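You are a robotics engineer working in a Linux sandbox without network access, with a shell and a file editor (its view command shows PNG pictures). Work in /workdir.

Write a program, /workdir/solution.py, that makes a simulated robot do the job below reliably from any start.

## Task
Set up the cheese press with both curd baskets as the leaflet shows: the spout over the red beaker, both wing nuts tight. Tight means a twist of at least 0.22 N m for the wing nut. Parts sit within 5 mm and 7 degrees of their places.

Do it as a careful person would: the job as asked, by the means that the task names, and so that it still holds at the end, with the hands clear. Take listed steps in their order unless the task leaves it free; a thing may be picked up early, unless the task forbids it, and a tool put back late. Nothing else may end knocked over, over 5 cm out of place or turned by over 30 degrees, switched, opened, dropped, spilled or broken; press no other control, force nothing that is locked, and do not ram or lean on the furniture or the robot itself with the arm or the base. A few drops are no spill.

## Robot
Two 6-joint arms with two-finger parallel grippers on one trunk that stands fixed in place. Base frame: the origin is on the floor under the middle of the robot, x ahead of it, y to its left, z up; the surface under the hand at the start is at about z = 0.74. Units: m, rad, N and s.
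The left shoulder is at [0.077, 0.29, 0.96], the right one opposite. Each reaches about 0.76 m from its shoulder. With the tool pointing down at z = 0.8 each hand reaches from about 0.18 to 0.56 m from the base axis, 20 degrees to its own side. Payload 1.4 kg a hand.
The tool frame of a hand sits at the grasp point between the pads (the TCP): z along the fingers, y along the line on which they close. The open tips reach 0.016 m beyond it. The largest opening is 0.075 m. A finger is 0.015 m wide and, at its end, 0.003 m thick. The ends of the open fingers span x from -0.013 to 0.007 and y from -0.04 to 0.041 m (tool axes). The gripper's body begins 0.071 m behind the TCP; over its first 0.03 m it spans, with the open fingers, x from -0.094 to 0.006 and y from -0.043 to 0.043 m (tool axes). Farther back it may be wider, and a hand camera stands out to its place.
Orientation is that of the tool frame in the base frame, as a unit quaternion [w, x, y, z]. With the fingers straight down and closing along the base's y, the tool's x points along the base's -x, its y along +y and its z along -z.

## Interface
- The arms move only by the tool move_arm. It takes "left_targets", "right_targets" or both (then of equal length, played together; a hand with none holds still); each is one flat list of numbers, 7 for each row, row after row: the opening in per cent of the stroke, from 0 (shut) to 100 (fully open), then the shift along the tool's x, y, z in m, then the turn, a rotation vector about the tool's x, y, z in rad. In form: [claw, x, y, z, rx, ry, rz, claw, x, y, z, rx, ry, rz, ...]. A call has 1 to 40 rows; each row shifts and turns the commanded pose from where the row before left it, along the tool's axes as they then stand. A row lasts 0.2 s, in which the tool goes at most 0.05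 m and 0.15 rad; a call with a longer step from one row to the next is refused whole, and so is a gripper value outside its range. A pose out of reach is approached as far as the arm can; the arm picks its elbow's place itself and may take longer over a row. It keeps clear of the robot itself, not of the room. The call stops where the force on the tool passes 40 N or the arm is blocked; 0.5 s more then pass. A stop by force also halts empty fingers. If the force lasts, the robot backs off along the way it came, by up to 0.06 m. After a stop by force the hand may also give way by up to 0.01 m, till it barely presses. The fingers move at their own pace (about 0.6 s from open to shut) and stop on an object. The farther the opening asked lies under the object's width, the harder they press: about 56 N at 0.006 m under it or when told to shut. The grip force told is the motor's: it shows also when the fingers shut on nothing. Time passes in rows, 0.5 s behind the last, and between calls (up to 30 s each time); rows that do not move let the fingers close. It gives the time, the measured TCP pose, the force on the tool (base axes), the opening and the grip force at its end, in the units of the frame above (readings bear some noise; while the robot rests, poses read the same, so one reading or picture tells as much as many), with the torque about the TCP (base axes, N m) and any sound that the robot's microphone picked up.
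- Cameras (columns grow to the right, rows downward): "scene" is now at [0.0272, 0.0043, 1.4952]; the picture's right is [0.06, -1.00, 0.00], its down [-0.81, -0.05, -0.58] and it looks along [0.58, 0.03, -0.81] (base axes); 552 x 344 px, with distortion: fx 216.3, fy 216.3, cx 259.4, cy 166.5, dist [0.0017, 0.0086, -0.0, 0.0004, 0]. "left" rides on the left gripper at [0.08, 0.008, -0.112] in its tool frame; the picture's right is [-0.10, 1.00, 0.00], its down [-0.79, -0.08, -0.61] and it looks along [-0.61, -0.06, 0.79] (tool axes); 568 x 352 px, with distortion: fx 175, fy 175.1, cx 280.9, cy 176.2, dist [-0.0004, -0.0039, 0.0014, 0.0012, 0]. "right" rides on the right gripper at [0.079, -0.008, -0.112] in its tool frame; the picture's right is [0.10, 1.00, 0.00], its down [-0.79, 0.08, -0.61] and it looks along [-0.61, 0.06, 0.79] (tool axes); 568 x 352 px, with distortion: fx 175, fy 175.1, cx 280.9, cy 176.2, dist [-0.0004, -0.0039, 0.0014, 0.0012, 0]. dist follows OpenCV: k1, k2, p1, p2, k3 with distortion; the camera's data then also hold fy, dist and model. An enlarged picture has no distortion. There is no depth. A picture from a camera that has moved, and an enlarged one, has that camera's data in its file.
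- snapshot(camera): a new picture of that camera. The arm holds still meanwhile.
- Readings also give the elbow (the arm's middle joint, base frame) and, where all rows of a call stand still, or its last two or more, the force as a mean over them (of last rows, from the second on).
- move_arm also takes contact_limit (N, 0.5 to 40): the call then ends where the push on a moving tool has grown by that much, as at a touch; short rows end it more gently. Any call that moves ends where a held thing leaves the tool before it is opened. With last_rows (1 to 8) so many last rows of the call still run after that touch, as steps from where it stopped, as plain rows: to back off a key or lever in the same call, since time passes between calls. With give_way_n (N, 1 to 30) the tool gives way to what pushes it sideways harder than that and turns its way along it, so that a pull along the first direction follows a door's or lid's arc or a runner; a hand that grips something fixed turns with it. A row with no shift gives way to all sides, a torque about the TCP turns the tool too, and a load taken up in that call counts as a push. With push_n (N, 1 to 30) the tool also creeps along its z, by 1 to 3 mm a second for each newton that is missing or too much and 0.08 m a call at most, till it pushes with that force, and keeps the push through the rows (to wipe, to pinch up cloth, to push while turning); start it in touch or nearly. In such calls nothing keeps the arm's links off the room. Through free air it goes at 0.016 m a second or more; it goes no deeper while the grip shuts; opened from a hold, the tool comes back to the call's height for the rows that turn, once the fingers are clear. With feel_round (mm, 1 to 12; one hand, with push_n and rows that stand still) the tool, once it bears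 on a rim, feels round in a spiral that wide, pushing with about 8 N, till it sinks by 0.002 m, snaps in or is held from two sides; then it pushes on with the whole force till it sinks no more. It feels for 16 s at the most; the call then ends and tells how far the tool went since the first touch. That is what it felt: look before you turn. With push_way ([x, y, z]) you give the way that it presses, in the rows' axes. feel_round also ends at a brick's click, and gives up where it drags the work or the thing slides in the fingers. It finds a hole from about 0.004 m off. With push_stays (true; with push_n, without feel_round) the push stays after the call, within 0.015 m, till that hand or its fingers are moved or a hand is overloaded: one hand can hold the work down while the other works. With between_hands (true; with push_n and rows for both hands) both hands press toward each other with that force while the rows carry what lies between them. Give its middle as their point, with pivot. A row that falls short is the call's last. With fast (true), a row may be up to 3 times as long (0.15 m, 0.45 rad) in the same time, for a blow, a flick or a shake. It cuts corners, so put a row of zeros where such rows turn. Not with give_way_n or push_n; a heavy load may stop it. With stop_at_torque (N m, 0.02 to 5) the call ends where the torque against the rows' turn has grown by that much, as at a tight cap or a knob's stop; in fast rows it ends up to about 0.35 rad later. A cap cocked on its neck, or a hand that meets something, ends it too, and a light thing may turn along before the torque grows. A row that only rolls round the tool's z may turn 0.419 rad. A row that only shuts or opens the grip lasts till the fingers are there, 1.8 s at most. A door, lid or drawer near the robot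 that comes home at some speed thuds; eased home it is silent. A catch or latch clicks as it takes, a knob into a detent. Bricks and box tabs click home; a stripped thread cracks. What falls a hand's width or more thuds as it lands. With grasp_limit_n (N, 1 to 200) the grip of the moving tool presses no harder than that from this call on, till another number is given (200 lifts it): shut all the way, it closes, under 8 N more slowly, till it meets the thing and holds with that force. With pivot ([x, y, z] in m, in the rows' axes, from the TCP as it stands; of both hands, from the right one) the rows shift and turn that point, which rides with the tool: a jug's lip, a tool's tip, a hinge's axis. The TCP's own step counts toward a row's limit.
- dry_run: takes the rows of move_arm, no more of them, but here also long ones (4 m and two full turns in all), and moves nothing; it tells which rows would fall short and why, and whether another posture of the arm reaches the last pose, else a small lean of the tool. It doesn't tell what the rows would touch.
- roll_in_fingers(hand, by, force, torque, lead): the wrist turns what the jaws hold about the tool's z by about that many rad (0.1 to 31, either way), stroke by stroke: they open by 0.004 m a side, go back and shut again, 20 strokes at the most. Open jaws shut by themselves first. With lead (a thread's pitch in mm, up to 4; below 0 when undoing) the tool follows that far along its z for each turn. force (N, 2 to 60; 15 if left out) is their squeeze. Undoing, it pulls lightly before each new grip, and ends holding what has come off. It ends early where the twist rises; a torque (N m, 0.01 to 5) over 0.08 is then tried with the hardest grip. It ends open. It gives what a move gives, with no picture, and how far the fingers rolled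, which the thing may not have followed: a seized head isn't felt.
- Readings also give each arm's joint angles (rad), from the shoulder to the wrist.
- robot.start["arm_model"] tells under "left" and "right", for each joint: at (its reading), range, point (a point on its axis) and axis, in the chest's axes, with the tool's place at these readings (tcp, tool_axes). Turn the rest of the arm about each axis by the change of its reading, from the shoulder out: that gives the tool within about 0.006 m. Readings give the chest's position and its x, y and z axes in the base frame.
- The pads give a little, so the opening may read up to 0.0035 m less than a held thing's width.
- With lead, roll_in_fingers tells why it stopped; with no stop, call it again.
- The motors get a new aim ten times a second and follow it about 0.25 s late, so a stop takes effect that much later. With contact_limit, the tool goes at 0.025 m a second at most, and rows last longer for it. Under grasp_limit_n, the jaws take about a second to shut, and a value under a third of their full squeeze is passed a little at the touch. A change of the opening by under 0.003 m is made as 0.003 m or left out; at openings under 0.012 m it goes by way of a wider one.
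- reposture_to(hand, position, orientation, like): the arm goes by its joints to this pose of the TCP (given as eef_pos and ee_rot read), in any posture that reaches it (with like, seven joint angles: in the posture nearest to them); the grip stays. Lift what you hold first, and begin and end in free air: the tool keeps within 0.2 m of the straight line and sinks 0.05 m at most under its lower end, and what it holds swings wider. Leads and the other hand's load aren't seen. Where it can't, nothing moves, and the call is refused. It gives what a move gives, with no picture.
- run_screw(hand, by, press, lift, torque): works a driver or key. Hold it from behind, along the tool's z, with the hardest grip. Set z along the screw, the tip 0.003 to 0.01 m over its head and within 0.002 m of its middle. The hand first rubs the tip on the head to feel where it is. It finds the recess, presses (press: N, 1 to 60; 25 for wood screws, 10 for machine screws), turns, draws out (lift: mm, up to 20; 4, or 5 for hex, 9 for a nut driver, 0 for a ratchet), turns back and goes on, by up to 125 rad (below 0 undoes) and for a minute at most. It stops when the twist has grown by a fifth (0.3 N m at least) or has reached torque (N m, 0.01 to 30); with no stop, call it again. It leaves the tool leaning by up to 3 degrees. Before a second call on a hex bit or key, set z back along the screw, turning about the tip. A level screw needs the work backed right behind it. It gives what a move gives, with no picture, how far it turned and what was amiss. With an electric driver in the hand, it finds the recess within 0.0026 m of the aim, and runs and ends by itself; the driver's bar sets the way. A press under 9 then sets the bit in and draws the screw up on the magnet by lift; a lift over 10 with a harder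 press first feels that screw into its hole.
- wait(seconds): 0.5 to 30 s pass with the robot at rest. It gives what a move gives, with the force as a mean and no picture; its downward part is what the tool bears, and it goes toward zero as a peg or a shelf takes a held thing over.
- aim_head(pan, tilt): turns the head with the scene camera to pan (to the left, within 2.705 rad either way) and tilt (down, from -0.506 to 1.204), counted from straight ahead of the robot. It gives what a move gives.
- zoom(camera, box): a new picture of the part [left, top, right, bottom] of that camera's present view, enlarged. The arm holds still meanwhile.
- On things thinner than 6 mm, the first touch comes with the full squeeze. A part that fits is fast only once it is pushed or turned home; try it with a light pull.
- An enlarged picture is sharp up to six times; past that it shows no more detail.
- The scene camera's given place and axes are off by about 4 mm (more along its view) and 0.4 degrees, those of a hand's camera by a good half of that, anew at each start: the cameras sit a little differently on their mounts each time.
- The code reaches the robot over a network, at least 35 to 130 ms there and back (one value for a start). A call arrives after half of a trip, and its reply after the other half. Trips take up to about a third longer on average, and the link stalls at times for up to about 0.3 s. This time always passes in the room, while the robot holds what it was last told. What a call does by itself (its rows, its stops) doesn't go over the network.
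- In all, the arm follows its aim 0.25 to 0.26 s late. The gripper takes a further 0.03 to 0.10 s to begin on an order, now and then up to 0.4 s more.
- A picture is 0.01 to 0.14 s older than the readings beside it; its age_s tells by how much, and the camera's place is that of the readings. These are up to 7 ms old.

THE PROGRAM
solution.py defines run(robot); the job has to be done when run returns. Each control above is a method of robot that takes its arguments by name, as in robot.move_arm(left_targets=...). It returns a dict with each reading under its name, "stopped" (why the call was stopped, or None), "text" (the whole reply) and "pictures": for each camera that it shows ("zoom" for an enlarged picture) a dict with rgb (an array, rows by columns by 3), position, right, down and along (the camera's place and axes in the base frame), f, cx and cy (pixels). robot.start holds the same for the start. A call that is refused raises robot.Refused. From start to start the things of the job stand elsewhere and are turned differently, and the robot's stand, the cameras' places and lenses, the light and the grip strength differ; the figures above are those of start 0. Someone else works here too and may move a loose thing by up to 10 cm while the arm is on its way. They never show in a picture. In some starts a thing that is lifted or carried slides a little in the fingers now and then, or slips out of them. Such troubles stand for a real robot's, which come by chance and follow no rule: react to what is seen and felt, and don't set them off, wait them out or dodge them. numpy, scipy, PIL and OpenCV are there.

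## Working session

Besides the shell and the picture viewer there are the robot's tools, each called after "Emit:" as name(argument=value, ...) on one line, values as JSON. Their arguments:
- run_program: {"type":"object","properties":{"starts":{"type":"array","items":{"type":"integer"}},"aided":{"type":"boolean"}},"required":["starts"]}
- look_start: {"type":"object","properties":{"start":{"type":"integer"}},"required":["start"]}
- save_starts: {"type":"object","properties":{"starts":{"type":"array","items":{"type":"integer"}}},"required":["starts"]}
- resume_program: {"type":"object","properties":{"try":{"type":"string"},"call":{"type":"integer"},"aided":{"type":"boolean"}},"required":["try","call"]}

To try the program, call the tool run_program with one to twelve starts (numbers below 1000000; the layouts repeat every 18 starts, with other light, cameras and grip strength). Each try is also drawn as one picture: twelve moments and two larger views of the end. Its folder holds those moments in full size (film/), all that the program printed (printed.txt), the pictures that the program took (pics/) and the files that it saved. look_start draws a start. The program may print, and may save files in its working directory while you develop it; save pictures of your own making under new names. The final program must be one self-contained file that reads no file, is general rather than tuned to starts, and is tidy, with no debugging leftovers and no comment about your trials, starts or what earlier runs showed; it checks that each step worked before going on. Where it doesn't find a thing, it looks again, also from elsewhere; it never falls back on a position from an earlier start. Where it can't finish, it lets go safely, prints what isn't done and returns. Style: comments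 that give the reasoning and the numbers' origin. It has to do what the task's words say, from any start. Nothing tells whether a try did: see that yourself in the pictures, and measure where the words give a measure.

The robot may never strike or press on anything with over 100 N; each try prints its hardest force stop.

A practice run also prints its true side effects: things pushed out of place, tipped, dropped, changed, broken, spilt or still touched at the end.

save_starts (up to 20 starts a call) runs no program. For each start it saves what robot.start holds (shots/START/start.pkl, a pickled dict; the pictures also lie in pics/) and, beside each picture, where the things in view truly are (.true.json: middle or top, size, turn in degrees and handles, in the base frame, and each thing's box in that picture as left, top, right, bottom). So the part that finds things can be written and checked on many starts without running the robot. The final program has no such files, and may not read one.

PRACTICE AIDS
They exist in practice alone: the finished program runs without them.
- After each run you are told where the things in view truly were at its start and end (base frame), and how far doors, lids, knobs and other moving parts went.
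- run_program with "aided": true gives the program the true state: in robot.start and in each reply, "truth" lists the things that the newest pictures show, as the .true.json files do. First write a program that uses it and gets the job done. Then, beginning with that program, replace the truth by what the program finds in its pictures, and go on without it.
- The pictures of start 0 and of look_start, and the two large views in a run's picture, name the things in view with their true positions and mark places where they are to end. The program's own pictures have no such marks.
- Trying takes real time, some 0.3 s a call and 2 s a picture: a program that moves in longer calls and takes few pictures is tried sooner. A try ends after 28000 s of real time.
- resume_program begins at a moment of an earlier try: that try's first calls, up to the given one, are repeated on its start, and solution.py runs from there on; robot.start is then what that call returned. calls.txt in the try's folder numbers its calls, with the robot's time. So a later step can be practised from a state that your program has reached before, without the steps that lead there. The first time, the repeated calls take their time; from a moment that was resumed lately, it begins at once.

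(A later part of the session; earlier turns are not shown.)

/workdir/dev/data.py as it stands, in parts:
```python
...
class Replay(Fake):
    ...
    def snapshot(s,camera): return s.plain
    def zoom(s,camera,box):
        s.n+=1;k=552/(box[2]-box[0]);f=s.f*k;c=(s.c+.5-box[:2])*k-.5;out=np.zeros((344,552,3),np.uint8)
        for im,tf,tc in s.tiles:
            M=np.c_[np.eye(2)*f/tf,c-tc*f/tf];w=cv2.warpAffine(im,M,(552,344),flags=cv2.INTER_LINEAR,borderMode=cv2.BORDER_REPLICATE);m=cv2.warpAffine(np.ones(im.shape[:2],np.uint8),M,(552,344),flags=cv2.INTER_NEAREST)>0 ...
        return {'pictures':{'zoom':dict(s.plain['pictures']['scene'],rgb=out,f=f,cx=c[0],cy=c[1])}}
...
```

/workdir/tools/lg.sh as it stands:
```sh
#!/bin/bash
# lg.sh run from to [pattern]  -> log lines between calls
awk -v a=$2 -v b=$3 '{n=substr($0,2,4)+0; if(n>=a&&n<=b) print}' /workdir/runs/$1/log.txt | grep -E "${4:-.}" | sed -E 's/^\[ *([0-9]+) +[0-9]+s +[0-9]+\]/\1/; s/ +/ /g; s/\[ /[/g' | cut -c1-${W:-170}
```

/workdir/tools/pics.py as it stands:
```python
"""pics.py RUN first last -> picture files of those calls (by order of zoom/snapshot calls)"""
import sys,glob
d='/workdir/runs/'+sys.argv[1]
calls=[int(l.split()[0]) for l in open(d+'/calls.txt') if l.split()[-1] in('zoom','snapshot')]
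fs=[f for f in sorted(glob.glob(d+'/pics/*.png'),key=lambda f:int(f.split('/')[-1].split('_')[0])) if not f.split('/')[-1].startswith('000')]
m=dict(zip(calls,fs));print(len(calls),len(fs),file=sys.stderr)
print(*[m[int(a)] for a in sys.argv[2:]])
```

```bash
cd /workdir; sed -n 1780,2170p solution.py
```

```text
    """Finds the parts and the arms' errors."""

    def park(self, arm):
        """Swings the arm out to its side, where it hides nothing on the table."""
        if travel_cost(arm.joints, parked(arm)) > 0.03:
            self.travel(arm, parked(arm))

    def unfold(self):
        """Raises both hands straight up, then parks them, before anything has been seen."""
        for arm in self.arms:
            raised = arm.joints - [0, 0.5, 0, 0, 0, 0]
            with suppress(Trouble):     # a planned route then has to do it
                for goal in (raised, np.r_[parked(arm)[0], raised[1:]], parked(arm)):
                    arm.follow(np.linspace(arm.aim(), goal, 20)[1:], 40 * MM)

    def viewpoints(self, arm, points, distance, room, leans=(-0.3, 0.8), count=600):
        """Random postures in which the arm's camera looks at a point from about that far."""
        bearing = np.arctan2(*(points - arm.foot[:3, 3]).T[1::-1])
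        tools = (spin(Z, bearing + RANDOM.normal(0, 0.6, count))
                 @ spin(Y, -RANDOM.uniform(*leans, count)) @ DOWN
                 @ spin(Z, RANDOM.normal(0, 0.6, count)))
        # The point is to lie in the picture's upper half, which the hand does not fill.
        sight = RANDOM.normal([0, -0.3, 1], [0.25, 0.15, 0], (count, 3))
        sight *= (distance * RANDOM.uniform(0.8, 1.25, count) / length(sight))[:, None]
        tools[:, :3, 3] = points - (tools @ arm.camera.local @ shift(sight))[:, :3, 3]
        joints = arm.solve(tools)
        joints = joints[leeway(joints) > 0.08]
        return joints[self.room(arm, joints, arm.opening) > room][:40] if len(joints) else []

    def calibrate(self, arm):
        """Learns the arm's errors by looking at the press from where they show most."""
        def worth(joints):
            effort = 1 + travel_cost(arm.joints, joints)
            with arm.as_if_at(joints):
                doubt = self.belief.doubt(arm.camera, self.press).diagonal()
                seen = self.outline(arm.camera, self.press)[1]
            return np.sqrt(doubt[:3].sum() + 0.04 * doubt[3:].sum()) * seen ** 2 / effort

        self.park(self.other(arm))
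        views = 0
        for _ in range(12):
            choices = self.viewpoints(arm, carry(self.press.pose(), [0, 0, 0.08]), 0.32,
                                      0.049 if views < 2 else 0.035)
            if len(choices):
                self.travel(arm, max(choices, key=worth))
                views += self.sees(arm.camera, self.press)
            if views == 6:
                return
        raise Trouble(f'the {arm.side} hand does not see the press')

    def search(self, camera, zoom):
        """Finds missing things in their order till one fails; returns where that one might be."""
        view = Search(self, camera, zoom)
        for thing in sorted(self.missing, key=lambda thing: list(KINDS).index(thing.model)):
            leads = view.find(thing, KINDS[thing.model])
            if thing in self.missing and thing.last is not None and thing.model in TOPPLED:
                leads += view.find(thing, TOPPLED[thing.model])
            if thing in self.missing and thing.model is LEAFLET:
                self.missing.remove(thing)      # it stands beyond the parts and is not needed
            elif thing in self.missing:
                return thing, leads
        return None, []

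    def in_sight(self, arm, joints, points, distance):
        """How well the hand's camera would see each point: 1 if from near by and above."""
        with arm.as_if_at(joints):
            eye, pixels = arm.camera.pose()[:3, 3], arm.camera.pixels(points)
            seen = np.all((pixels > 30) & (pixels < arm.camera.size - 30), 1)
            seen[seen] = ~self.hidden(points[seen], eye, arms=[arm])
        away = length(eye - points)
        return seen * np.minimum(1, distance / away) * np.sqrt(abs(eye[2] - points[:, 2]) / away)

    def visit(self, points, distance, weights=1):
        """Takes a hand to where it sees the points best, by their weights; returns its camera."""
        def worth(view):
            # The calibration has few views with the tool leaning toward the shoulder.
            inward = view[1][1:4].sum() > 0.3
            return weights @ self.in_sight(*view, points, distance) * (1 - 0.3 * inward)

        weights = weights * np.ones(len(points))
        targets = RANDOM.choice(points, 600, p=weights / weights.sum())
        views = [(arm, joints) for arm, farther in product(self.arms, (1, 1.5))
                 for joints in self.viewpoints(arm, targets, farther * distance, 0.03, (-0.7, 1))]
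        if not views:
            raise Trouble('neither hand gets a view')
        arm, joints = max(views, key=worth)
        self.park(self.other(arm))
        self.travel(arm, joints)
        return arm.camera

    def match(self, camera, thing, parent, poses, *doubts):
        """Looks for a missing thing near each of these poses; True if it is found."""
        if parent:
            self.look(camera, [parent])
        thing.put(parent, poses[0], np.zeros((6, 6)))
        thing.loosen(thing.doubts(*doubts))
        # More than the usual score is asked for, as the parts have like edges.
        if self.suppose(camera, thing, thing.local @ inverse(poses[0]) @ poses,
                        least=FOUND + 0.15, share=0.2):
            self.regain(thing)
        return thing in self.things

    def seek(self, thing, parent, poses, *doubts):
        """The same with a hand, which is first brought near."""
        points = np.concatenate(carry(poses, thing.model.hull))
        points = points[::len(points) // 500 + 1]
        camera = self.visit(points, 0.17 + length(points - points.mean(0)).max())
        return self.match(camera, thing, parent, poses, *doubts)

    def make_sure(self, thing):
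        """A second look at a thing that has just been found, from near by."""
        if thing in self.things:
            last = thing.last
            self.lose(thing)
            thing.last = last
            self.seek(thing, None, thing.pose()[None], 6, 3, 3, 6)
        return thing in self.things

    def locate(self, thing, sights):
        """Places a small part where three lines of sight to its tint meet, however it lies."""
        eyes, leads = np.swapaxes(sights, 0, 1)
        rays = (leads - eyes) / length(leads - eyes)[:, None]
        places = np.concatenate(leads + np.multiply.outer(np.arange(-30, 31) * MM, rays))
        misses = length(np.cross(places[:, None] - eyes, rays))
        votes = np.exp(-(misses / (8 * MM)) ** 2).sum(1)
        votes *= self.clearance(places[:, None], 0, self.things) > 2 * MM
        if votes.max() > 2.5:
            foot = places[votes.argmax()] - thing.model.core
            thing.put(None, shift(foot.clip([-1, -1, TABLE], None)), np.zeros((6, 6)))
            self.regain(thing)
            thing.vague = True

    def peek(self, thing, leads):
        """Looks for the thing with the hands, first where the scene camera does not see."""
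        grid = np.stack(np.meshgrid(np.arange(0.13, 0.75, 0.025), np.arange(-0.6, 0.75, 0.025),
                                    TABLE + 5 * MM), -1).reshape(-1, 3)
        grid = grid[self.clearance(grid[:, None], 0, self.things[1:]) > 0.01]
        chances = 0.02 + self.hidden(grid, self.scene.pose()[:3, 3])
        sights = [(self.scene.pose()[:3, 3], lead) for lead in leads[:3]]
        for view in range(10):
            weights = chances * (1 + 10 * sum(length(grid - lead) < 0.09 for lead in leads))
            camera = self.visit(grid, 0.3, weights)
            chances *= 1 - 0.9 * (self.in_sight(camera.arm, camera.arm.joints, grid, 0.3) > 0.6)
            missed = list(self.missing)
            fresh = self.search(camera, 2)[1][:3]
            leads, sights = leads + fresh[:1], sights + [(camera.pose()[:3, 3], at) for at in fresh]
            for found in missed:
                self.make_sure(found)
            if thing in self.missing and thing.model is NUT and view > 2 and sights:
                self.locate(thing, sights)
            if thing in self.things:
                return
        raise Trouble(f'a {thing.model.name} is not found')

    def landings(self, thing, centre):
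        """Poses in which a fallen part may rest on others, within four pitches of the centre.

        At each place it takes the tilt that brings its middle lowest.  Returns them with the
        doubts that each of them leaves.
        """
        model, cell = thing.model, np.clip(thing.model.radius / 12, 1 * MM, 4 * MM)
        across, pitch = np.arange(-50, 51) * cell, 4.5 * cell
        grid = np.stack(np.meshgrid(across, across, 0, indexing='ij'), -1) + [*centre[:2], 0]
        tops = np.max([level * (self.clearance(grid + [0, 0, level], 0, self.things[1:]) < cell / 2)
                       for level in TABLE + np.arange(0, 0.21, 0.75 * cell)], 0).clip(TABLE)
        tilts = [(0, 0, 0, a, b, 0) for a, b in product(np.arange(-50, 51, 5) * DEG, repeat=2)
                 if np.hypot(a, b) < 51 * DEG]
        turns = nudge(tilts) @ spin(Z, heading(thing.last))
        points, poses = carry(turns, np.concatenate([model.solid, model.hull])), []
        for place in np.array(list(product(range(-4, 5), repeat=2))) * pitch:
            if length(place) < 4.2 * pitch:
                cells = np.rint((points[..., :2] + place) / cell).astype(int) + 50
                heights = (tops[cells[..., 0], cells[..., 1]] - points[..., 2]).max(1)
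                best = np.argmin(heights + turns[:, 2, :3] @ model.middle)
                poses.append(shift([*centre[:2] + place, heights[best]]) @ turns[best])
        return np.array(poses), 2 * cell / MM, cell / MM, 5, 15

    def trace(self, thing, leads):
        """Looks round where a part was last and round its leads; it may lie askew on another."""
        for centre in (thing.last[:3, 3], *leads[:3]):
            self.match(self.scene, thing, None, *self.landings(thing, centre))
            if self.make_sure(thing):
                return
        for _ in range(0 if KINDS[thing.model].small else 2):
            self.seek(thing, None, *self.landings(thing, thing.last[:3, 3]))
            if self.make_sure(thing):
                return

    def survey(self, fallen=None):
        """Finds all that is missing; the part that was handled last may have fallen."""
        while self.missing:
            for arm in self.arms:
                self.park(arm)
            # From one view alone, a part that rests on another may pass for one on the table.
            doubtful = fallen in self.missing and fallen.model is not NUT
            thing, leads = self.search(self.scene, 3)
            if doubtful and thing is None and not self.make_sure(fallen):
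                thing = fallen
            if thing and thing.last is not None:
                thing.put(None, thing.last, np.zeros((6, 6)))
                thing.loosen(thing.rests(3, 5))
                if thing is not fallen and self.outline(self.scene, thing)[1] < 0.5:
                    self.regain(thing)      # it was not seen because another part lies on it
                elif thing.model is not NUT:
                    self.trace(thing, leads)
            if thing in self.missing:
                self.peek(thing, leads)


# ---------------------------------------------------------------------------- carrying

CAUTIONS = (1, 0.6, 0.3, 0)     # if no grasp has the usual room, one with less has to do
# A part that lies deep in the fingers is let go this far short, as the fingertips land first.
SHORT = (3 * MM, 10 * MM)


class Seat:
    """Where a kind of part is to go: a pose on the base, which is the press or the table.

    The part has a close fit from entry (mm) above it, and is let go at drop above it.  It rests
    on the part in another seat, and inside that can only be play off its middle.  rods are those
    that it goes down on.
    """

    def __init__(self, model, base, place, entry=3, on=None, play=None, drop=0, rods=(), burden=0,
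                 **freedom):
        self.model, self.base, self.place, self.on, self.play = model, base, place, on, play
        self.entry, self.drop, self.rods, self.burden = entry * MM, drop * MM, rods, burden
        self.freedom = dict(freedom, hover=max(entry - drop + 18, 30) * MM)
        self.part = None
        # What it rests on leaves a follower or the plate no play; a rod centres its part anyway.
        self.slack = (8 if rods else 3.5 if play and play < 1 else 2.3) * MM

    def guides(self):
        return [guide for guide in (self.on and self.on.part, self.base) if guide]

    def pose(self):
        place = self.place.copy()
        if self.play:
            off = (inverse(self.base.pose()) @ self.on.part.pose())[:2, 3]
            place[:2, 3] = off * max(0, 1 - self.play * MM / (length(off) + 1e-9))
        return self.base.pose() @ place

    def station(self, world, thing, caution):
        station = Station(world, thing, rise(self.drop) @ self.pose(), self.burden,
                          caution=caution, **self.freedom)
        station.seat = self
        return station

    def arrival(self, world, arm):
        """The turn with which the held part best arrives, as it has come to lie in the fingers."""
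        pinch, grasp = arm.way.pinch, arm.way.roll @ inverse(arm.held.local)
        for short, caution in product(SHORT, CAUTIONS):
            cost, tool = best_tools(world, arm, arm.held, rise(self.drop + short) @ self.pose(),
                                    pinch.turns @ grasp, pinch.opening, caution=caution,
                                    **self.freedom)
            if cost[0] < np.inf:
                return tool[0] @ inverse(grasp)
        raise Trouble(f'the {self.model.name} has slid too far in the fingers')

    def holds(self, thing):
        """Whether the part sits here, well within the task's 5 mm and 7 degrees."""
        off = inverse(self.base.pose() @ self.place) @ thing.pose()
        askew = abs(heading(off)) if self.model is TRAY else 0
        if self.model is NUT:   # it goes on down its thread
            off[2, 3] = max(off[2, 3], 0)
        return (length(off[:2, 3]) < self.slack and abs(off[2, 3]) < 3 * MM
                and max(tilt(off), askew) < 5 * DEG)


# Aims (mm) for a part that catches: along the camera's sight, where it judges worst, and across.
RETRIES = [(0, 0), (1.2, 0), (-1.2, 0), (0, 0), (2.4, 0), (-2.4, 0), (0, 1.2), (0, -1.2)]
# In the hand's pictures, a washer or a nut that is on its rod seems 0.6 mm nearer than the rod.
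ROD_RETRIES = [(-0.6 - along, across) for along, across in RETRIES]


class Porter(Surveyor):
    """Takes parts from place to place."""

    def spots(self, thing, count):
        """Seats on free table, between the thing and the places where parts have stood.

        A nut or a toppled beaker is let go up to 25 degrees off upright, as they right themselves
        from 45.  They may also lie, but a nut then rolls onto one wing, which is a poor hold.
        """
        model, others = thing.model, [other for other in self.things if other is not thing]
        corners = self.ground[RANDOM.integers(len(self.ground), size=(20 * count, 4))]
        corners[:, 0] = here = thing.pose()[:3, 3]
        places = np.einsum('ni,nij->nj', RANDOM.dirichlet([2, 1, 1, 1], len(corners)), corners)
        poses = spin(Z, RANDOM.uniform(-np.pi, np.pi, len(places)))
        tumbler = model is NUT or model is BEAKER and thing.lies()
        if tumbler:
            poses[::3] = poses[::3] @ spin(X, np.pi / 2)
        poses[:, :3, 3] = places * [1, 1, 0]
        poses = rise(TABLE - carry(poses, model.hull)[..., 2].min(1)) @ poses
        shares = np.linspace(0, 1, 4)[:, None, None]
        points = (model.middle + shares * (model.hull - model.middle)).reshape(-1, 3)
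        free = self.clearance(carry(poses, points), 0, others) > 0.025
        free &= places[:, 0] > 0.21     # the table ends under the shoulder plate's edge
        return [Seat(model, self.table, rise(-TABLE) @ pose,
                     burden=5 * length(pose[:3, 3] - here) + 4 * tilt(pose),
                     tips=(0, -13, 13, -25, 25) if tumbler and tilt(pose) < 1 else (0,))
                for pose in poses[free][:count]]

    def station(self, thing, caution=1):
        """Where the thing is now, with no more than this caution."""
        for caution in CAUTIONS[CAUTIONS.index(caution):]:
            station = Station(self, thing, thing.level(), caution=caution)
            if station.least() < np.inf:
                break
        return station

    def rough_way(self, thing):
        """A rough grasp on a small part, if it has clearly more room than any proper one.

        It also serves for a part whose pose is not known, or where proper ones keep failing.
        """
        if thing.model not in ROUGH or thing.parent is self.press:
            return None
        stuck = thing.vague or self.troubles > 2 and RANDOM.random() < 0.4
        for caution, less in zip(CAUTIONS, (*CAUTIONS[1:], 0)):
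            if not stuck and Station(self, thing, thing.level(), caution=less).least() < np.inf:
                return None
            station = Station(self, thing, thing.level(rough=True), 0, ROUGH, caution=caution)
            if station.least() < np.inf:
                return Carry(station, station)
        return None

    def plan(self, parts, seat, ghosts=()):
        """Which of the parts to take, how, and whither: to the seat, or first to a spot.

        With ghosts it goes to a spot, from which it can go on when they have become real.
        A nut that lies is better stood up first, for a deeper grasp at any lean; one that has
        rolled is held too poorly to go far.  A rough grasp only serves to put the part away.
        """
        ways = [self.rough_way(thing) for thing in parts]
        if all(ways):
            return parts[0], ways[0], None
        parts = [thing for thing, way in zip(parts, ways) if not way]
        for caution, count in zip((1, *CAUTIONS), (0, 40, 80, 120, 200)):
            choices = []
            for thing in parts:
                start = self.station(thing, caution)
                with self.imagining(ghosts):
                    *spots, end = [place.station(self, thing, caution)
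                                   for place in (*self.spots(thing, count), seat)]
                toll = np.inf if ghosts or abs(thing.roll()) > 8 * DEG else 6 * thing.lies()
                choices.append((*next_station(start, spots, end, toll), thing, start))
            cost, station, thing, start = min(choices, key=lambda choice: choice[0])
            if cost < (np.inf if count else 2.5 * HAND_OVER):
                return thing, Carry(start, station), station.seat
        self.suspect = thing    # it may not be quite where it is thought to be
        raise Trouble(f'neither arm can bring the {seat.model.name} to its place')

    def move(self, thing, way, seat):
        self.suspect = thing
        self.pick_up(thing, way)
        if seat:
            self.set_down(way.arm, seat)
        else:
            self.put_away(way.arm)

    def pick_up(self, thing, way):
        arm, name, rough = way.arm, thing.model.name, way.pinch.rough
        sideways = toppled(thing, thing.pose())

        def tool(height):
            pose = thing.level(rough)
            return pose @ rise(height) @ way.tool if sideways else aloft(pose @ way.tool, height)

        self.park(self.other(arm))
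        arm.opening = way.pinch.opening
        self.travel(arm, tool(HOVER))
        arm.way, lean = way, tilt(tool(0))
        for height, share in ((HOVER, 0), (0.022, 0.5)):
            arm.settle(tool(height), within=2 * MM)
            there = thing.vague or self.confirms(arm, thing, share) or rough
            # If the part proves to be tilted, the grasp would tilt the hand with it.
            if not there or abs(tilt(tool(0)) - lean) > 8 * DEG:
                raise Trouble(f'the {name} is not where it was')
        arm.settle(tool(0 if sideways else 0.018), within=1 * MM)
        floor = -5 * MM if way.pinch.scrapes or thing.lies() else 0
        if not sideways and arm.lower(tool(floor), stride=5 * MM) + floor > 3 * MM:
            raise Trouble(f'the fingers met something on their way round the {name}')
        arm.grip(0, grasp_limit_n=way.pinch.force)
        if not way.pinch.fits(arm.width):
            raise Trouble(f'the fingers missed the {name}')
        thing.put(arm, thing.level(rough) if rough else thing.pose(), thing.doubts(1.5, 1.5, 3, 3))
        way.roll = spin(Z, thing.roll())
        arm.held = thing
        arm.glide(aloft(arm.pose(), HOVER))
```

```bash
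cd /workdir; sed -n 2170,2531p solution.py
```

```text
        arm.glide(aloft(arm.pose(), HOVER))
        self.look(arm.camera, [thing])

    def watch(self, arm, seat, cameras):
        """Looks at the held part together with what it has to fit."""
        thing, guides = arm.held, seat.guides()
        thing.loosen(thing.doubts(0.3, 0.3, 0.5, 0.3))
        for guide in guides:    # the press creeps when it is touched
            guide.loosen(guide.doubts(0.2, 0.05, 0.05, 0.1))
        tips = [carry(self.press.pose(), [x * MM, 0, (ROD_TOP + 8) * MM]) for x in seat.rods]
        views = [tip + 0.03 * np.r_[np.eye(3), -np.eye(3)] for tip in tips] or [np.concatenate(
            [carry(pose, thing.model.hull) for pose in (thing.pose(), seat.pose())])]
        if seat.rods and self.scene in cameras:
            self.look(self.scene, [self.press])
        scores = [self.look(camera, [thing] + guides, view) for camera in cameras for view in views]
        seen = np.any([[(score or 0) > FOUND for score in row] for row in scores], 0)
        if not seen[0]:
            raise Trouble(f'the {thing.model.name} is not seen in the hand')
        return seen[1:].any()

    def set_down(self, arm, seat):
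        """Lines the held part up over its seat, lowers it, and lets go once it is seen there."""
        thing, turn = arm.held, seat.arrival(self, arm)

        def tool(height, aside=(0, 0)):
            grasp = arm.way.roll @ inverse(thing.local)
            return shift([*aside, height]) @ seat.pose() @ turn @ grasp

        self.travel(arm, tool(seat.entry + 0.022))
        if seat.base is self.table:     # nothing has to fit here, so it only feels for the top
            arm.settle(tool(0.02), thing.local[:3, 3], within=2 * MM)
            # If spot after spot seems taken, it is the part that hangs lower than was thought.
            if arm.lower(tool(-0.01), thing.local[:3, 3]) > 0.025 + 4 * MM * self.troubles:
                raise Trouble('that spot on the table is not free')
            return self.let_go(arm, seat, turn)
        arm.settle(tool(seat.entry + 0.02), thing.local[:3, 3], within=1.5 * MM)
        if not self.watch(arm, seat, [arm.camera, self.scene]):
            raise Trouble('the press is not where it was')
        for along, across in ROD_RETRIES if len(seat.rods) == 1 else RETRIES:
            arm.settle(tool(seat.entry + 0.008), thing.local[:3, 3], within=1 * MM)
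            self.watch(arm, seat, [arm.camera, self.scene])
            sight = thing.pose()[:3, 3] - arm.camera.pose()[:3, 3]
            aside = spin(Z, np.arctan2(sight[1], sight[0]))[:2, :2] @ [along * MM, across * MM]
            point = thing.local[:3, 3]
            arm.settle(tool(seat.entry + 0.004, aside), point, within=0.5 * MM)
            if seat.entry > 0.01 and arm.lower(tool(seat.entry - 5 * MM, aside), point,
                                               stride=1.5 * MM if seat.rods else 3 * MM) > 1 * MM:
                continue
            with suppress(Slip):    # a nut stays behind where it meets the thread
                arm.lower(tool(seat.drop or -3 * MM), point, guided=bool(seat.rods))
            self.watch(arm, seat, [arm.camera])
            off = inverse(seat.pose()) @ thing.pose()
            # A part that is to slide the last bit only has to be well on its rod.
            left = seat.entry - 4 * MM if seat.drop else 3 * MM
            if off[2, 3] < left and length(off[:2, 3]) < max(4 * MM, seat.slack):
                return self.let_go(arm, seat, turn)
        raise Trouble(f'the {thing.model.name} does not go into its place')

    def let_go(self, arm, seat, turn):
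        thing = arm.held
        with suppress(Slip):
            arm.glide(rise(1 * MM) @ arm.pose())
        pose = thing.pose()
        arm.grip(arm.way.pinch.opening)
        arm.held = None
        if thing.lies():
            pose = rise(seat.pose()[2, 3] - pose[2, 3]) @ pose
        else:
            pose = upright(seat.pose() @ turn if seat.rods else pose, seat.pose()[2, 3])
        doubt = thing.rests(2, 3) if seat.base is self.table else thing.doubts(1.5, 1.5, 1.5, 2)
        if seat.rods:   # it is on the rods within its holes' play, wherever it has pushed them
            doubt = thing.doubts(0.4, 1, 1, 0.25 if thing.model is BAR else 4)
            self.press.loosen(self.press.rests(1, 0.5))
        thing.put(seat.base, pose, doubt)
        arm.glide(rise(HOVER) @ arm.pose())
        restless, arm.way = thing.lies() or arm.way.pinch.rough, None
        if restless or not any([self.sees(camera, thing) for camera in (arm.camera, self.scene)]):
            if seat.base is not self.table:
                raise Trouble(f'the {thing.model.name} is not seen where it was let go')
            self.park(arm)      # it may have rolled or tipped over, so it is searched for anew
            self.lose(thing)
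            self.survey(thing)

    def put_away(self, arm):
        """Sets the held part down on the table, where there is room to take it up again.

        It is set down as it is seen in the fingers; failing that, as it was taken.
        """
        thing, way = arm.held, arm.way
        seen = not way.pinch.rough and way.pinch.fits(arm.width) and self.sees(arm.camera, thing)
        spots = self.spots(thing, 200)
        poses = np.array([spot.pose() for spot in spots])
        room = self.clearance(poses[:, None, :3, 3] + [0, 0, 0.08], 0.04,
                              [other for other in self.things if other is not thing])
        for grasp in (way.roll @ inverse(thing.local) if seen else way.tool, way.tool):
            tools = rise(SHORT[-1]) @ poses @ way.pinch.turns[:2] @ grasp
            costs = hand_costs(self, arm, tools, way.pinch.opening, thing, HOVER).min(0)
            if costs.min() < np.inf:
                break
        thing.local = inverse(grasp) @ way.roll
        self.set_down(arm, spots[np.argmin(costs + [spot.burden for spot in spots] - 60 * room)])

    def clear_hands(self):
        """Gets both hands empty and parked, from wherever a trouble has left them."""
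        for arm in self.arms:
            # A part that has shifted in the fingers is kept, unless it may be a rod that they hold.
            at_press = self.clearance(carry(arm.pose(), PAD)[None], 0, [self.press]) < 12 * MM
            if arm.held and not arm.way.pinch.fits(arm.width) and (arm.width < 2 * MM or at_press):
                self.lose(arm.held)
                arm.held = None
            if arm.way:
                with suppress(Trouble):
                    if not arm.held:
                        arm.grip(arm.way.pinch.opening)
                    arm.glide(aloft(arm.pose(), HOVER))
            if arm.held:
                self.put_away(arm)
            arm.way = None
        for arm in self.arms:
            self.park(arm)

    def recover(self):
        """Checks on everything that is in view, and searches for what is not where it was."""
        self.clear_hands()
        for thing in self.things[1:]:
            if thing is self.suspect and thing.parent is not self.press:
                self.lose(thing)
            elif (thing is self.suspect or thing.parent is not self.press) and (
                    self.outline(self.scene, thing)[1] > 0.5 and thing.model is not LEAFLET
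                    and not self.sees(self.scene, thing)):
                self.lose(thing)
        thing = self.suspect
        for seat in self.seats:     # a part that was lost near its seat may well sit in it
            if (thing in self.missing and seat.model is thing.model and seat.part in (None, thing)
                    and (not seat.on or seat.on.part)
                    and length((thing.last - seat.pose())[:3, 3]) < 0.09):
                turns = np.arange(6 if thing.model is NUT else 1) * np.pi / 6
                self.seek(thing, self.press, seat.pose() @ spin(Z, turns), 2, 4, 4, 10)
        self.survey(thing)


# ---------------------------------------------------------------------------- the job

REACH = 0.55    # farther from both shoulders than this, a hand cannot swing round a rod
PULL = 0.035    # the press is drawn nearer by this much at most, well within the task's 5 cm


class Job(Porter):

    def __init__(self, robot):
        super().__init__(robot)
        self.press, self.ground = self.missing[0], None
        self.suspect = None     # the part last handled
        self.twists = [0.12]    # what the motors read while a nut runs free
        self.ghosts = [Thing(self.belief, model, np.eye(4)) for model in (PRESS, STACK)]
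        self.seats = []

        def seat(model, x, y, z, entry, **options):
            self.seats.append(Seat(model, self.press, shift([x * MM, y * MM, z * MM]), entry,
                                   **options))
            return self.seats[-1]

        # The leaflet's order.  The heights add up from the parts' sizes.
        seat(BEAKER, 0, RING_Y, PLINTH, 3)
        below = seat(TRAY, 0, 0, PEDESTAL, 7)
        for model, z, entry, play in ((BASKET, 62, 14, 3), (FOLLOWER, 90, 24, 0.5),
                                      (PLATE, 115, 7, 0.3), (BASKET, 126, 14, 3),
                                      (FOLLOWER, 154, 24, 0.5)):
            below = seat(model, 0, 0, z, entry, on=below, play=play)
        self.bar = seat(BAR, 0, 0, 186, 37, rods=(-ROD_X, ROD_X))
        for x in (-ROD_X, ROD_X):   # the fingers reach below a washer, so it slides the last bit
            seat(WASHER, x, 0, 204, 19, on=self.bar, drop=7, rods=[x], tips=(0, -10, 10, -20, 20))
        # A rod's top 11 mm have no thread.
        self.nuts = [seat(NUT, x, 0, 212, 11, on=self.bar, rods=[x], spins=range(0, 180, 15))
                     for x in (-ROD_X, ROD_X)]
        self.undone = [f'the {seat.model.name} is not in place' for seat in self.seats]
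        self.undone.append('the wing nuts are not tight')

    def insist(self, step, *arguments):
        """Does a step; after a trouble it sorts things out and begins that step anew."""
        for self.troubles in range(10):
            try:
                if self.troubles:
                    self.recover()
                return step(*arguments)
            except Trouble as trouble:
                print(f'Trouble: {trouble}.')
        raise Trouble('ten tries have failed')

    def work(self):
        self.unfold()
        self.insist(self.get_ready)
        # The far nut comes first, as the hand passes close over the near rod to turn it.
        self.nuts.sort(key=lambda seat: -seat.pose()[0, 3])
        for seat in self.seats[:-2]:
            for nut in self.all(NUT):
                self.insist(self.make_way, nut)
            if seat is self.bar:
                self.insist(self.draw_near, self.press.pose()[:3, 3].copy())
            self.insist(self.fill, seat)
            self.undone.pop(0)
        # Each nut is run down before the next is tightened, so that the bar comes down level.
        self.insist(self.screw, self.nuts[0], False)
        self.undone.pop(0)
        self.insist(self.screw, self.nuts[1], True)
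        self.undone.pop(0)
        for seat in 3 * self.nuts:
            if self.insist(self.screw, seat, True) < 60 * DEG:
                break
        self.undone.pop(0)
        self.inspect()

    def inspect(self):
        """A last look at the beaker and the spout; the stack itself is clamped by now."""
        self.clear_hands()
        for seat in self.seats[:2]:
            seat.part.loosen(seat.part.rests(1, 1))
            score, seat.slack = self.look(self.scene, [seat.part])[0], 5 * MM
            if score is not None and score < FOUND or not seat.holds(seat.part):
                self.undone.append(f'the {seat.model.name} is not seen in its place')

    def get_ready(self):
        self.look(self.scene, [self.table])
        self.search(self.scene, 3)
        if self.press in self.missing:
            raise Trouble('the press is not found')
        for arm in self.arms:
            self.calibrate(arm)
        self.survey()
        self.ground = np.array([thing.pose()[:3, 3] for thing in self.things
                                if thing.model not in (CHASSIS, LEAFLET)])

    def fill(self, seat):
        """Brings a part to the seat, by way of the table where one grasp will not do."""
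        taken = [other.part for other in self.seats if other is not seat]
        for _ in range(5):
            parts = [part for part in self.all(seat.model) if part not in taken]
            there = [part for part in parts if part.parent is self.press]
            if there and seat.holds(there[0]):
                seat.part = there[0]
                return
            if there:   # each new grasp may shift what is below, so less is asked of the next try
                seat.slack = max(seat.slack, min(seat.slack + 1.2 * MM, 4.7 * MM))
            # The part last handled goes first, as it may have fallen onto another.
            last = [part for part in parts if part is self.suspect]
            self.move(*self.plan(there or last or parts, seat))
        raise Trouble(f'the {seat.model.name} does not stay in its place')

    def pull(self):
        """The arm that is to draw the press nearer, and the shift: none if both rods are near."""
        ways = [min([(arm, (arm.foot - seat.pose())[:3, 3] * [1, 1, 0]) for arm in self.arms],
                    key=lambda way: length(way[1])) for seat in self.nuts]
        arm, way = max(ways, key=lambda way: length(way[1]))
        return arm, way / length(way) * PULL * (length(way) > REACH)

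    def make_way(self, nut):
        """Sets a nut aside if the finished stack would shut it in."""
        for ghost in self.ghosts:
            ghost.local = shift(self.pull()[1]) @ self.press.pose()
        with self.imagining(self.ghosts):
            shut_in = Station(self, nut, nut.level()).least() > 2 * HAND_OVER
        if shut_in and (self.station(nut).least() < np.inf or self.rough_way(nut)):
            self.move(*self.plan([nut], self.nuts[0], self.ghosts))

    def draw_near(self, origin):
        """Pulls the press nearer by a rod, held so low that it slides and does not tip."""
        arm, pull = self.pull()
        if not pull.any() or length(self.press.pose()[:3, 3] - origin) > PULL / 4:
            return
        grips = shift([(x * MM, 0, z * MM) for x in (-ROD_X, ROD_X) for z in (75, 90, 105)])
        tools = (self.press.pose() @ grips[:, None, None]
                 @ spin(Z, np.arange(0, 360, 10) * DEG)[:, None]
                 @ spin(Y, np.array([-60, -67, -74]) * DEG) @ DOWN @ rise(-5 * MM))
        tools = tools.reshape(-1, 4, 4)
        costs = sum(hand_costs(self, arm, poses, 0.03, ignore, 0) for poses, ignore in (
            (tools, None), (tools @ rise(-0.04), None), (shift(pull) @ tools, self.press)))
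        if costs.min() == np.inf:
            return
        grip = inverse(self.press.pose()) @ tools[costs.argmin()]
        self.park(self.other(arm))
        arm.opening = 0.03
        self.travel(arm, self.press.pose() @ grip @ rise(-0.04))
        if not self.sees(arm.camera, self.press):
            raise Trouble('the press is not where it was')
        arm.settle(self.press.pose() @ grip, within=1 * MM)
        start = arm.pose()
        try:
            arm.grip(0, grasp_limit_n=200)
            # The soft arm stretches by a few centimetres before the press follows.
            for share in np.arange(0.15, 2.5, 0.15):
                arm.glide(shift(share * pull) @ start, 3 * MM)
                if (arm.pose() - start)[:3, 3] @ pull > 0.9 * PULL ** 2:
                    break
        finally:
            moved = shift((arm.pose() - start)[:3, 3])
            arm.glide(moved @ start)
            arm.grip(0.03)
            arm.glide(moved @ start @ rise(-0.04))
        # It has turned about the rod by some degrees as it trailed.
        rod = shift([np.sign(grip[0, 3]) * ROD_X * MM, 0, 0])
        turns = rod @ spin(Z, np.arange(-12, 13, 4) * DEG) @ inverse(rod)
        poses = moved @ self.press.pose() @ turns
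        self.press.loosen(self.press.rests(4, 2))
        if not (self.suppose(self.scene, self.press, poses) and self.sees(arm.camera, self.press)):
            raise Trouble('the press is not seen after the pull')

    def screw(self, seat, tight):
        """Sets a nut on and turns it down to its washer, or till it is tight; returns how far."""
        self.fill(seat)
        nut, bar = seat.part, self.bar.part
        self.suspect = nut
        swing = max((Swing(self, arm, nut) for arm in self.arms),
                    key=lambda swing: swing.span - swing.cost / 2)
        arm, total, fast = swing.arm, 0, False
        if swing.span < 90 * DEG:
            raise Trouble('neither hand can swing round the wing nut')

        def height():
            """Finds the wings; returns how far the nut is above its washer.

            Under one nut alone the bar gives way and tilts, so a level bar's height counts too.
            """
            nut.loosen(np.diag(sigmas(0.1, 0.3, 0.1, 10) ** 2))
            bar.loosen(bar.doubts(0.2, 0.15, 0.1, 0.1))
            self.press.loosen(self.press.rests(0.5, 0.3))
            turns = nut.local @ spin(Z, np.arange(6) * np.pi / 6)
            if not self.suppose(arm.camera, nut, turns, [bar, self.press]):
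                raise Trouble('the wing nut is not seen on its rod')
            over_bar = inverse(np.array([bar.local, self.bar.place])) @ nut.local
            return over_bar[:, 2, 3].min() - BAR.height - WASHER.height

        self.park(self.other(arm))
        arm.opening = STRADDLE
        self.travel(arm, swing.clear())
        height()
        arm.settle(swing.clear(), within=1.5 * MM)
        try:
            swing.enter()
            for _ in range(70):     # 7 mm of thread are 35 of the shortest strokes
                above = height()
                if fast and above < 2.5 * MM or not tight and above < 0.5 * MM:
                    return total
                # The stop comes about a millimetre after the washer is touched.
                step = 6 if above < 1 * MM else 25 if above < 2.5 * MM else 180
                turned, fast = swing.stroke(step * DEG, 5 * MM * (above > 5 * MM), self.twists)
                total += turned
            raise Trouble('the wing nut does not come down')
        finally:
            arm.grip(STRADDLE)
            arm.glide(swing.clear())


def run(robot):
    job = Job(robot)
    try:
        job.work()
    except (Trouble, robot.Refused) as trouble:
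        print(f'Given up: {trouble}.')
    for _ in range(3):
        with suppress(Trouble, robot.Refused):
            job.clear_hands()
    print('Not done: ' + '; '.join(job.undone) + '.' if job.undone else 'The press is set up.')
```

```bash
cd /workdir; W=190 tools/lg.sh 049_start113 1462 1490 | tail -40; echo ------; W=190 tools/lg.sh 049_start117 120 150 | tail -30
```

```text
1469 grip right 58.0 -> 58.0 0.0N
1470 stroke turned 100 tight False span 110 last [0.26 0.23 0.23 0.13 0.15 0.14] 
1471 fit right wing nut n=215 sc=0.75 d=[1.4 -1.5 -0.4] [0.2 -0.5 8.6] chi=2.3 sig=[1.3 1.3 1.2]
1471 fit right wing nut n=180 sc=0.74 d=[1.8 -1. -0.9] [0.1 -0.2 -21.5] chi=3.0 sig=[1.3 1.2 1.2]
1471 fit right wing nut n=215 sc=0.76 d=[1.4 -1.5 -0.4] [0.2 -0.5 8.4] chi=2.2 sig=[1.3 1.3 1.2]
1471 fit right bar n=398 sc=0.94 d=[-0. -0.2 -1.1] [-0.2 -0.2 -0.3] chi=2.9 sig=[0.5 0.7 0.6]
1471 fit right press n=26 sc=0.91 d=[-0. -0. 0.] [0. 0. 0.] chi=0.3 sig=[0.7 1. 0.4]
1480 grip right 58.0 -> 57.8 0.0N
1481 !! TROUBLE something holds the right hand back @ settle:304 < enter:67 < bite:84 < stroke:97 < screw:742
1481 >> recover 
1481 >> clear_hands 
1482 travel right to [0.067 -0.632 1.069] q [-1.49 0.01 -0.08 -0.33 0. -0.01]
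1483 fit scene press n=292 sc=0.84 d=[-1. 1.2 0.2] [0.2 -0. 0.3] chi=1.9 sig=[0.9 1.2 0.6]
1484 fit scene parts board n=330 sc=0.91 d=[-0.9 0. -0.3] [0.3 0.3 -0.2] chi=5.4 sig=[0.3 0.4 0.5]
1485 fit scene wing nut n=150 sc=0.40 d=[-0.1 0.3 -0.1] [-0.1 -0. 0.2] chi=1.1 sig=[0.3 0.4 0.4]
1485 JOLT scene wing nut n=150 sc=0.78 d=[0. -0. -0.2] [-0.5 -0.3 5.2] chi=4.7 sig=[1.1 1.1 1.1]
1485 >> survey 
1485 >> screw wing nut True
1485 CHECKPOINT cp1485 call 1485
1485 >> fill wing nut
1486 travel right to [0.406 -0.043 0.992] q [0.6 0.42 -0.28 -0.52 0.06 0.17]
1487 fit right wing nut n=241 sc=0.78 d=[-0.6 -1.1 0.1] [0.6 -0.4 0.9] chi=1.7 sig=[1.2 1.3 1.4]
1487 fit right wing nut n=218 sc=0.74 d=[-0.5 -0.9 0. ] [0.4 -0.1 -29.1] chi=3.3 sig=[1.3 1.2 1.4]
1487 fit right wing nut n=205 sc=0.74 d=[-0.6 -1.2 0.2] [0.5 -0.5 30.7] chi=3.4 sig=[1.3 1.4 1.4]
1487 fit right wing nut n=241 sc=0.77 d=[-0.6 -1.1 0.2] [0.6 -0.3 0.9] chi=1.8 sig=[1.2 1.3 1.4]
1487 fit right bar n=450 sc=0.93 d=[-1.2 0.3 -0.1] [-0.1 -0.1 -0.1] chi=2.6 sig=[0.5 0.8 0.8]
1487 fit right press n=52 sc=0.85 d=[-0.3 -0.1 0.1] [-0. 0.1 0.1] chi=0.7 sig=[0.7 0.9 0.5]
1490 settle right miss [-0.2 0.4 2. ] 0.22
------
122 fit left beaker n=306 sc=0.94 d=[-0.4 -0.2 -0.4] [-0.1 0.1 -0. ] chi=1.3 sig=[0.6 0.4 0.5]
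125 settle left miss [-0.2 -0. -0.8] 0.32
130 lower left above -1.4 miss [-1.1 -0.6 1.4] F [0.2, 0.0, 1.5]
131 grip left 0.0 -> 43.5 9.5N
133 fit left beaker n=308 sc=0.90 d=[0.3 0.7 -0.2] [0. -0.1 -0. ] chi=0.5 sig=[1.8 1.8 1.8]
133 arrival lean 0 slid [0.4 -0.7 2.4] [0.3 0.1 0. ]
134 travel left to [0.37 0.014 0.828] q [-0.84 0.79 -0.24 -0.53 0.04 -1.01]
141 settle left miss [-0.8 4. -1.4] 1.44
142 fit left beaker n=310 sc=0.20 d=[-0.3 1.7 0.1] [0. -0.2 0. ] chi=5.2 sig=[0.4 0.3 0.5]
142 JOLT left beaker n=310 sc=0.33 d=[1.3 10.4 -7.1] [38.2 -12.4 0.5] chi=6.0 sig=[4.5 4.5 4. ]
142 fit left press n=400 sc=0.67 d=[0. -1.9 2.1] [-0.1 -0. -0.1] chi=2.7 sig=[1.4 1.3 1.1]
143 fit scene beaker not in view
143 fit scene press n=447 sc=0.66 d=[0.2 -0.1 -0.3] [0. -0.1 -0.1] chi=1.1 sig=[0.4 0.3 0.6]
143 !! TROUBLE the beaker is not seen in the hand @ watch:415 < set_down:434 < move:366
143 >> recover 
143 >> clear_hands 
144 >> put_away left
147 fit left beaker n=309 sc=0.20 d=[-0.1 1.5 0.1] [-0.4 -0.6 0. ] chi=4.9 sig=[0.4 0.3 0.5]
147 arrival lean 0 slid [0. 0. 0.] [0. 0. 0.]
148 travel left to [0.337 -0.098 0.799] q [-1.06 0.99 -0.49 -0.47 0.05 -1.65]
150 settle left miss [1.1 -0.7 2.1] 0.47
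```

```bash
cd /workdir; rm -f view/*; W=190 tools/lg.sh 049_start117 150 200 | grep -v "^[0-9]* fit" | head -40; python tools/pics.py 049_start117 133 142 147; ls view; W=190 tools/lg.sh 049_start113 1440 1470 | grep -v " fit " | tail; sed -n 1470,1483p runs/049_start113/calls.txt | cut -c1-260
```

```text
150 settle left miss [1.1 -0.7 2.1] 0.47
157 lower left above 16.1 miss [-0.4 -0.3 -16.1] F [-5.8, 10.9, 3.6]
159 grip left 60.0 -> 59.7 0.0N
162 travel left to [0.074 0.622 1.073] q [1.5 0.01 -0.11 -0.29 -0.01 -0.01]
171 >> lose beaker
175 >> survey 
185 find scene beaker [0.353 -0.092 0.74 ] tilt 0 
185 >> lose beaker
186 travel right to [0.385 -0.084 0.846] q [0.51 0.67 -0.12 -0.56 0.03 -0.52]
187 match right beaker 1 poses True tilt 0 
187 >> fill beaker
187 CHECKPOINT cp0187 call 187
187 >> move beaker [0.353 -0.09 0.741] left pinch 1 cost 1.4 lean 10 tilt 0 roll -0 to press [0.368 0.011 0.762] tilt 0
188 travel right to [0.081 -0.611 1.065] q [-1.5 0.02 -0.11 -0.3 0. -0. ]
189 travel left to [0.336 -0.076 0.821] q [-0.97 0.91 -0.45 -0.5 -0.1 -1.06]
191 settle left miss [-0.2 -0.7 -2.3] 0.12
194 settle left miss [0.7 0.5 -1.7] 0.28
197 settle left miss [0.7 -0. -0.5] 0.24
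/workdir/runs/049_start117/pics/154_zoom.png /workdir/runs/049_start117/pics/164_zoom.png /workdir/runs/049_start117/pics/169_zoom.png
1443 grip right 58.0 -> 57.8 0.0N
1444 stroke turned 82 tight False span 110 last [0.23 0.24 0.23 0.21 0.22 0.29] 
1447 settle right miss [-0.1 0.1 -2.2] 0.45
1448 grip right 0.0 -> 15.1 57.2N
1448 bite at 10 play 36 width 15.1
1469 grip right 58.0 -> 58.0 0.0N
1470 stroke turned 100 tight False span 110 last [0.26 0.23 0.23 0.13 0.15 0.14] 
1470 1639.4 s move_arm
1471 1639.5 s zoom
1472 1641.1 s move_arm
1473 1641.9 s move_arm
1474 1642.7 s move_arm
1475 1643.5 s move_arm
1476 1644.2 s move_arm
1477 1645.0 s move_arm
1478 1645.8 s move_arm
1479 1646.5 s move_arm
1480 1647.5 s move_arm
1481 1648.9 s move_arm
1482 1654.3 s move_arm
1483 1654.4 s zoom358 358
```

```bash
cd /workdir; cat tools/pics.py; ls view; cat tools/mont.py | head -20; python tools/mont.py view/a.png 3 0.8 runs/049_start117/pics/154_zoom.png runs/049_start117/pics/164_zoom.png runs/049_start117/pics/169_zoom.png
```

```text
"""pics.py RUN first last -> picture files of those calls (by order of zoom/snapshot calls)"""
import sys,glob
d='/workdir/runs/'+sys.argv[1]
calls=[int(l.split()[0]) for l in open(d+'/calls.txt') if l.split()[-1] in('zoom','snapshot')]
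fs=[f for f in sorted(glob.glob(d+'/pics/*.png'),key=lambda f:int(f.split('/')[-1].split('_')[0])) if not f.split('/')[-1].startswith('000')]
m=dict(zip(calls,fs));print(len(calls),len(fs),file=sys.stderr)
print(*[m[int(a)] for a in sys.argv[2:]])
import sys
from PIL import Image, ImageDraw
def mont(files,out,cols=2,scale=1.0,label=True):
    ims=[Image.open(f).convert('RGB') for f in files]
    ims=[i.resize((int(i.width*scale),int(i.height*scale)),Image.LANCZOS) for i in ims]
    w=max(i.width for i in ims);h=max(i.height for i in ims)
    rows=(len(ims)+cols-1)//cols
    M=Image.new('RGB',(w*cols,h*rows))
    for k,i in enumerate(ims):
        if label: ImageDraw.Draw(i).text((3,3),files[k].split('/')[-1],fill=(255,255,0))
        M.paste(i,((k%cols)*w,(k//cols)*h))
    M.save(out)
if __name__=='__main__':
    mont(sys.argv[4:],sys.argv[1],int(sys.argv[2]),float(sys.argv[3]))
```

View /workdir/view/a.png

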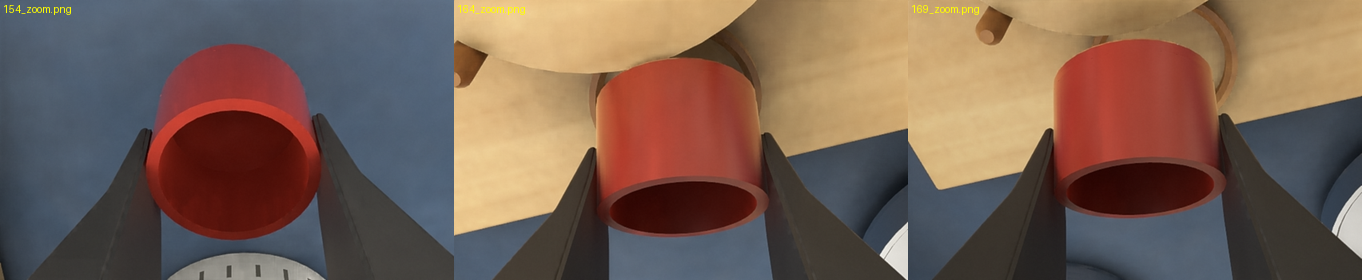

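```bash
cd /workdir; for d in runs/049_start* runs/044_start*; do n=$(grep -n ">> move beaker" $d/log.txt | head -1 | cut -d: -f1); echo -n "$(basename $d) "; tail -n +$n $d/log.txt | awk '/arrival/{f=1} f' | grep -E "settle|lower" | head -4 | sed -E 's/^\[[^]]*\]//; s/ +/ /g; s/(settle|left|right|miss) //g; s/ F .*//' | tr '\n' '|'; echo; done
cat > solution.py <<'EOF'
import numpy as np, cv2
def run(robot):
    s = robot.start
    for k, v in s.items():
        if k not in ('pictures', 'arm_model', 'truth'):
            print(k, v)
    robot.snapshot(camera='scene'); robot.snapshot(camera='right')
    robot.zoom(camera='scene', box=[200, 90, 384, 205])
    robot.zoom(camera='right', box=[190, 120, 380, 240])
EOF
```

```text
049_start108  [0.7 0.1 1.1] 0.17| [ 0.1 0.2 -0.7] 0.24| [0.1 0.3 0.5] 0.26| lower above 3.4 [-1.5 -1.3 -3.4]|
049_start109  [-1.1 -0.3 -1.5] 0.19| [-0.3 -0.7 0.4] 0.18| [0.3 0.4 0.7] 0.11| lower above 3.1 [-0.8 0. -3.1]|
049_start110  [ 0.3 -0. -0.8] 0.30| [-0.1 -0.8 -1.6] 0.57| [0.2 0.4 1.1] 0.10| lower above 3.7 [-0.1 0.1 -3.7]|
049_start111  [ 0.5 0.8 -0.3] 0.21| [-0.2 0.1 -1.5] 0.12| [-0. -0.4 1. ] 0.17| lower above 3.8 [-0.7 -0.2 -3.8]|
049_start112  [ 0.2 -0.1 -1. ] 0.35| [ 0.5 0.1 -1.4] 0.28| [-0.2 0. -0.6] 0.17| lower above 3.1 [ 0.2 -0. -3.1]|
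049_start113  [0.9 0.2 0.1] 0.29| [ 0.7 0.5 -1. ] 0.30| [ 0.2 0.4 -0.2] 0.34| lower above 3.8 [-1.8 0.5 -3.8]|
049_start114  [ 0.1 0.4 -1. ] 0.17| [-0.4 0.2 0.6] 0.23| [ 0.1 -0.3 1.9] 0.21| lower above 2.8 [ 0.3 -0.5 -2.8]|
049_start115  [ 0.3 -0. -0.8] 0.19| [-0.2 -0.6 -2.3] 0.24| [-0.4 0.1 0.4] 0.12| lower above 4.5 [-0.7 -0.7 -4.5]|
049_start116  [ 0.8 -0.8 -0.2] 0.06| [ 0.8 0.1 -0.9] 0.21| [-0.8 0.3 -0.6] 0.24| lower above 4.3 [-0.4 -0.3 -4.3]|
049_start117  [-0.8 4. -1.4] 1.44| [ 1.1 -0.7 2.1] 0.47| lower above 16.1 [ -0.4 -0.3 -16.1]| fit scene follower n=149 sc=0.83 d=[-0.2 -0.3 0.6] [ 0.1 -0.1 0. ] chi=1.1 sig=[0.3 0.5 0.8]|
049_start118  [ 0.2 -0.2 -2.6] 0.17| [-0.1 0.9 2.1] 0.45| [ 0.9 -0. 1. ] 0.30| lower above 3.4 [ 0.3 0.3 -3.4]|
049_start119  [ 0.9 -0.3 -0.3] 0.17| [ 0.1 -0.6 -1.4] 0.32| [ 0.7 0.5 -0.1] 0.15| lower above 4.2 [ 0.4 -0.2 -4.2]|
044_start84  [ 0.2 0.9 -3. ] 0.40| [-0.1 0.1 -0.4] 0.15| [-0.1 0.3 -0.7] 0.26| lower above 3.5 [-0.1 -0.5 -3.5]|
044_start85  [-0. -0.9 -0.9] 0.37| [-0.1 -0.4 1.6] 0.20| [-0.4 0.3 -0.7] 0.09| lower above 3.7 [-0.6 1.9 -3.7]|
044_start86  [-0.1 0.7 -1.2] 0.20| [-0.1 0.3 -2. ] 0.14| [ 0. -0.4 -0.2] 0.29| lower above 3.1 [-0. 0.6 -3.1]|
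044_start87  [ 0.1 -0.7 -2.2] 0.25| [ 0. 0. -1.3] 0.27| [-0.3 0.3 0.3] 0.14| lower above 1.7 [ 0.8 0.3 -1.7]|
044_start88  [ 0.2 -1. -1.8] 0.35| [0.4 0.4 1.4] 0.26| [-0.3 -0.4 -1. ] 0.17| lower above 4.5 [-0.6 -0.2 -4.5]|
044_start89  [ 0.2 0. -0.6] 0.19| [-0.7 -0.2 -0.4] 0.13| [ 0.2 -0.4 -0.4] 0.29| lower above 3.6 [ 1.1 -0.1 -3.6]|
044_start90  [0.7 0.6 0.7] 0.40| [-0.4 0.1 -1.8] 0.33| [ 1. -0.5 2.4] 0.32| lower above 4.4 [-3.1 -1.1 -4.4]|
044_start91  [ 0.4 -0.8 0.4] 0.16| [-0.1 -0.6 0.8] 0.16| [ 0.2 -0.4 0.4] 0.12| lower above 2.5 [ 0.1 0.1 -2.5]|
044_start92  [-0.1 -0.6 -1.9] 0.45| [ 0.1 0. -0.9] 0.23| [-0.4 -0.1 -1.7] 0.22| lower above 3.3 [-0.8 -0.6 -3.3]|
044_start93  [-0.3 0.9 -1.3] 0.31| [ 0.3 -0.5 0.9] 0.34| [ 0.8 -1. 2. ] 0.40| lower above 3.8 [-1.1 0.1 -3.8]|
044_start94  [-0.6 1.1 -2.5] 0.22| [-0.3 -0. 0.4] 0.11| [ 0.3 -0.4 0.4] 0.22| lower above 3.5 [ 0.1 -0.1 -3.5]|
044_start95  [-0.1 -1. -2.6] 0.17| [-0.1 -0.3 -1.2] 0.23| [ 0. -0.1 1.4] 0.14| lower above 3.8 [-2.3 1.5 -3.8]|
```

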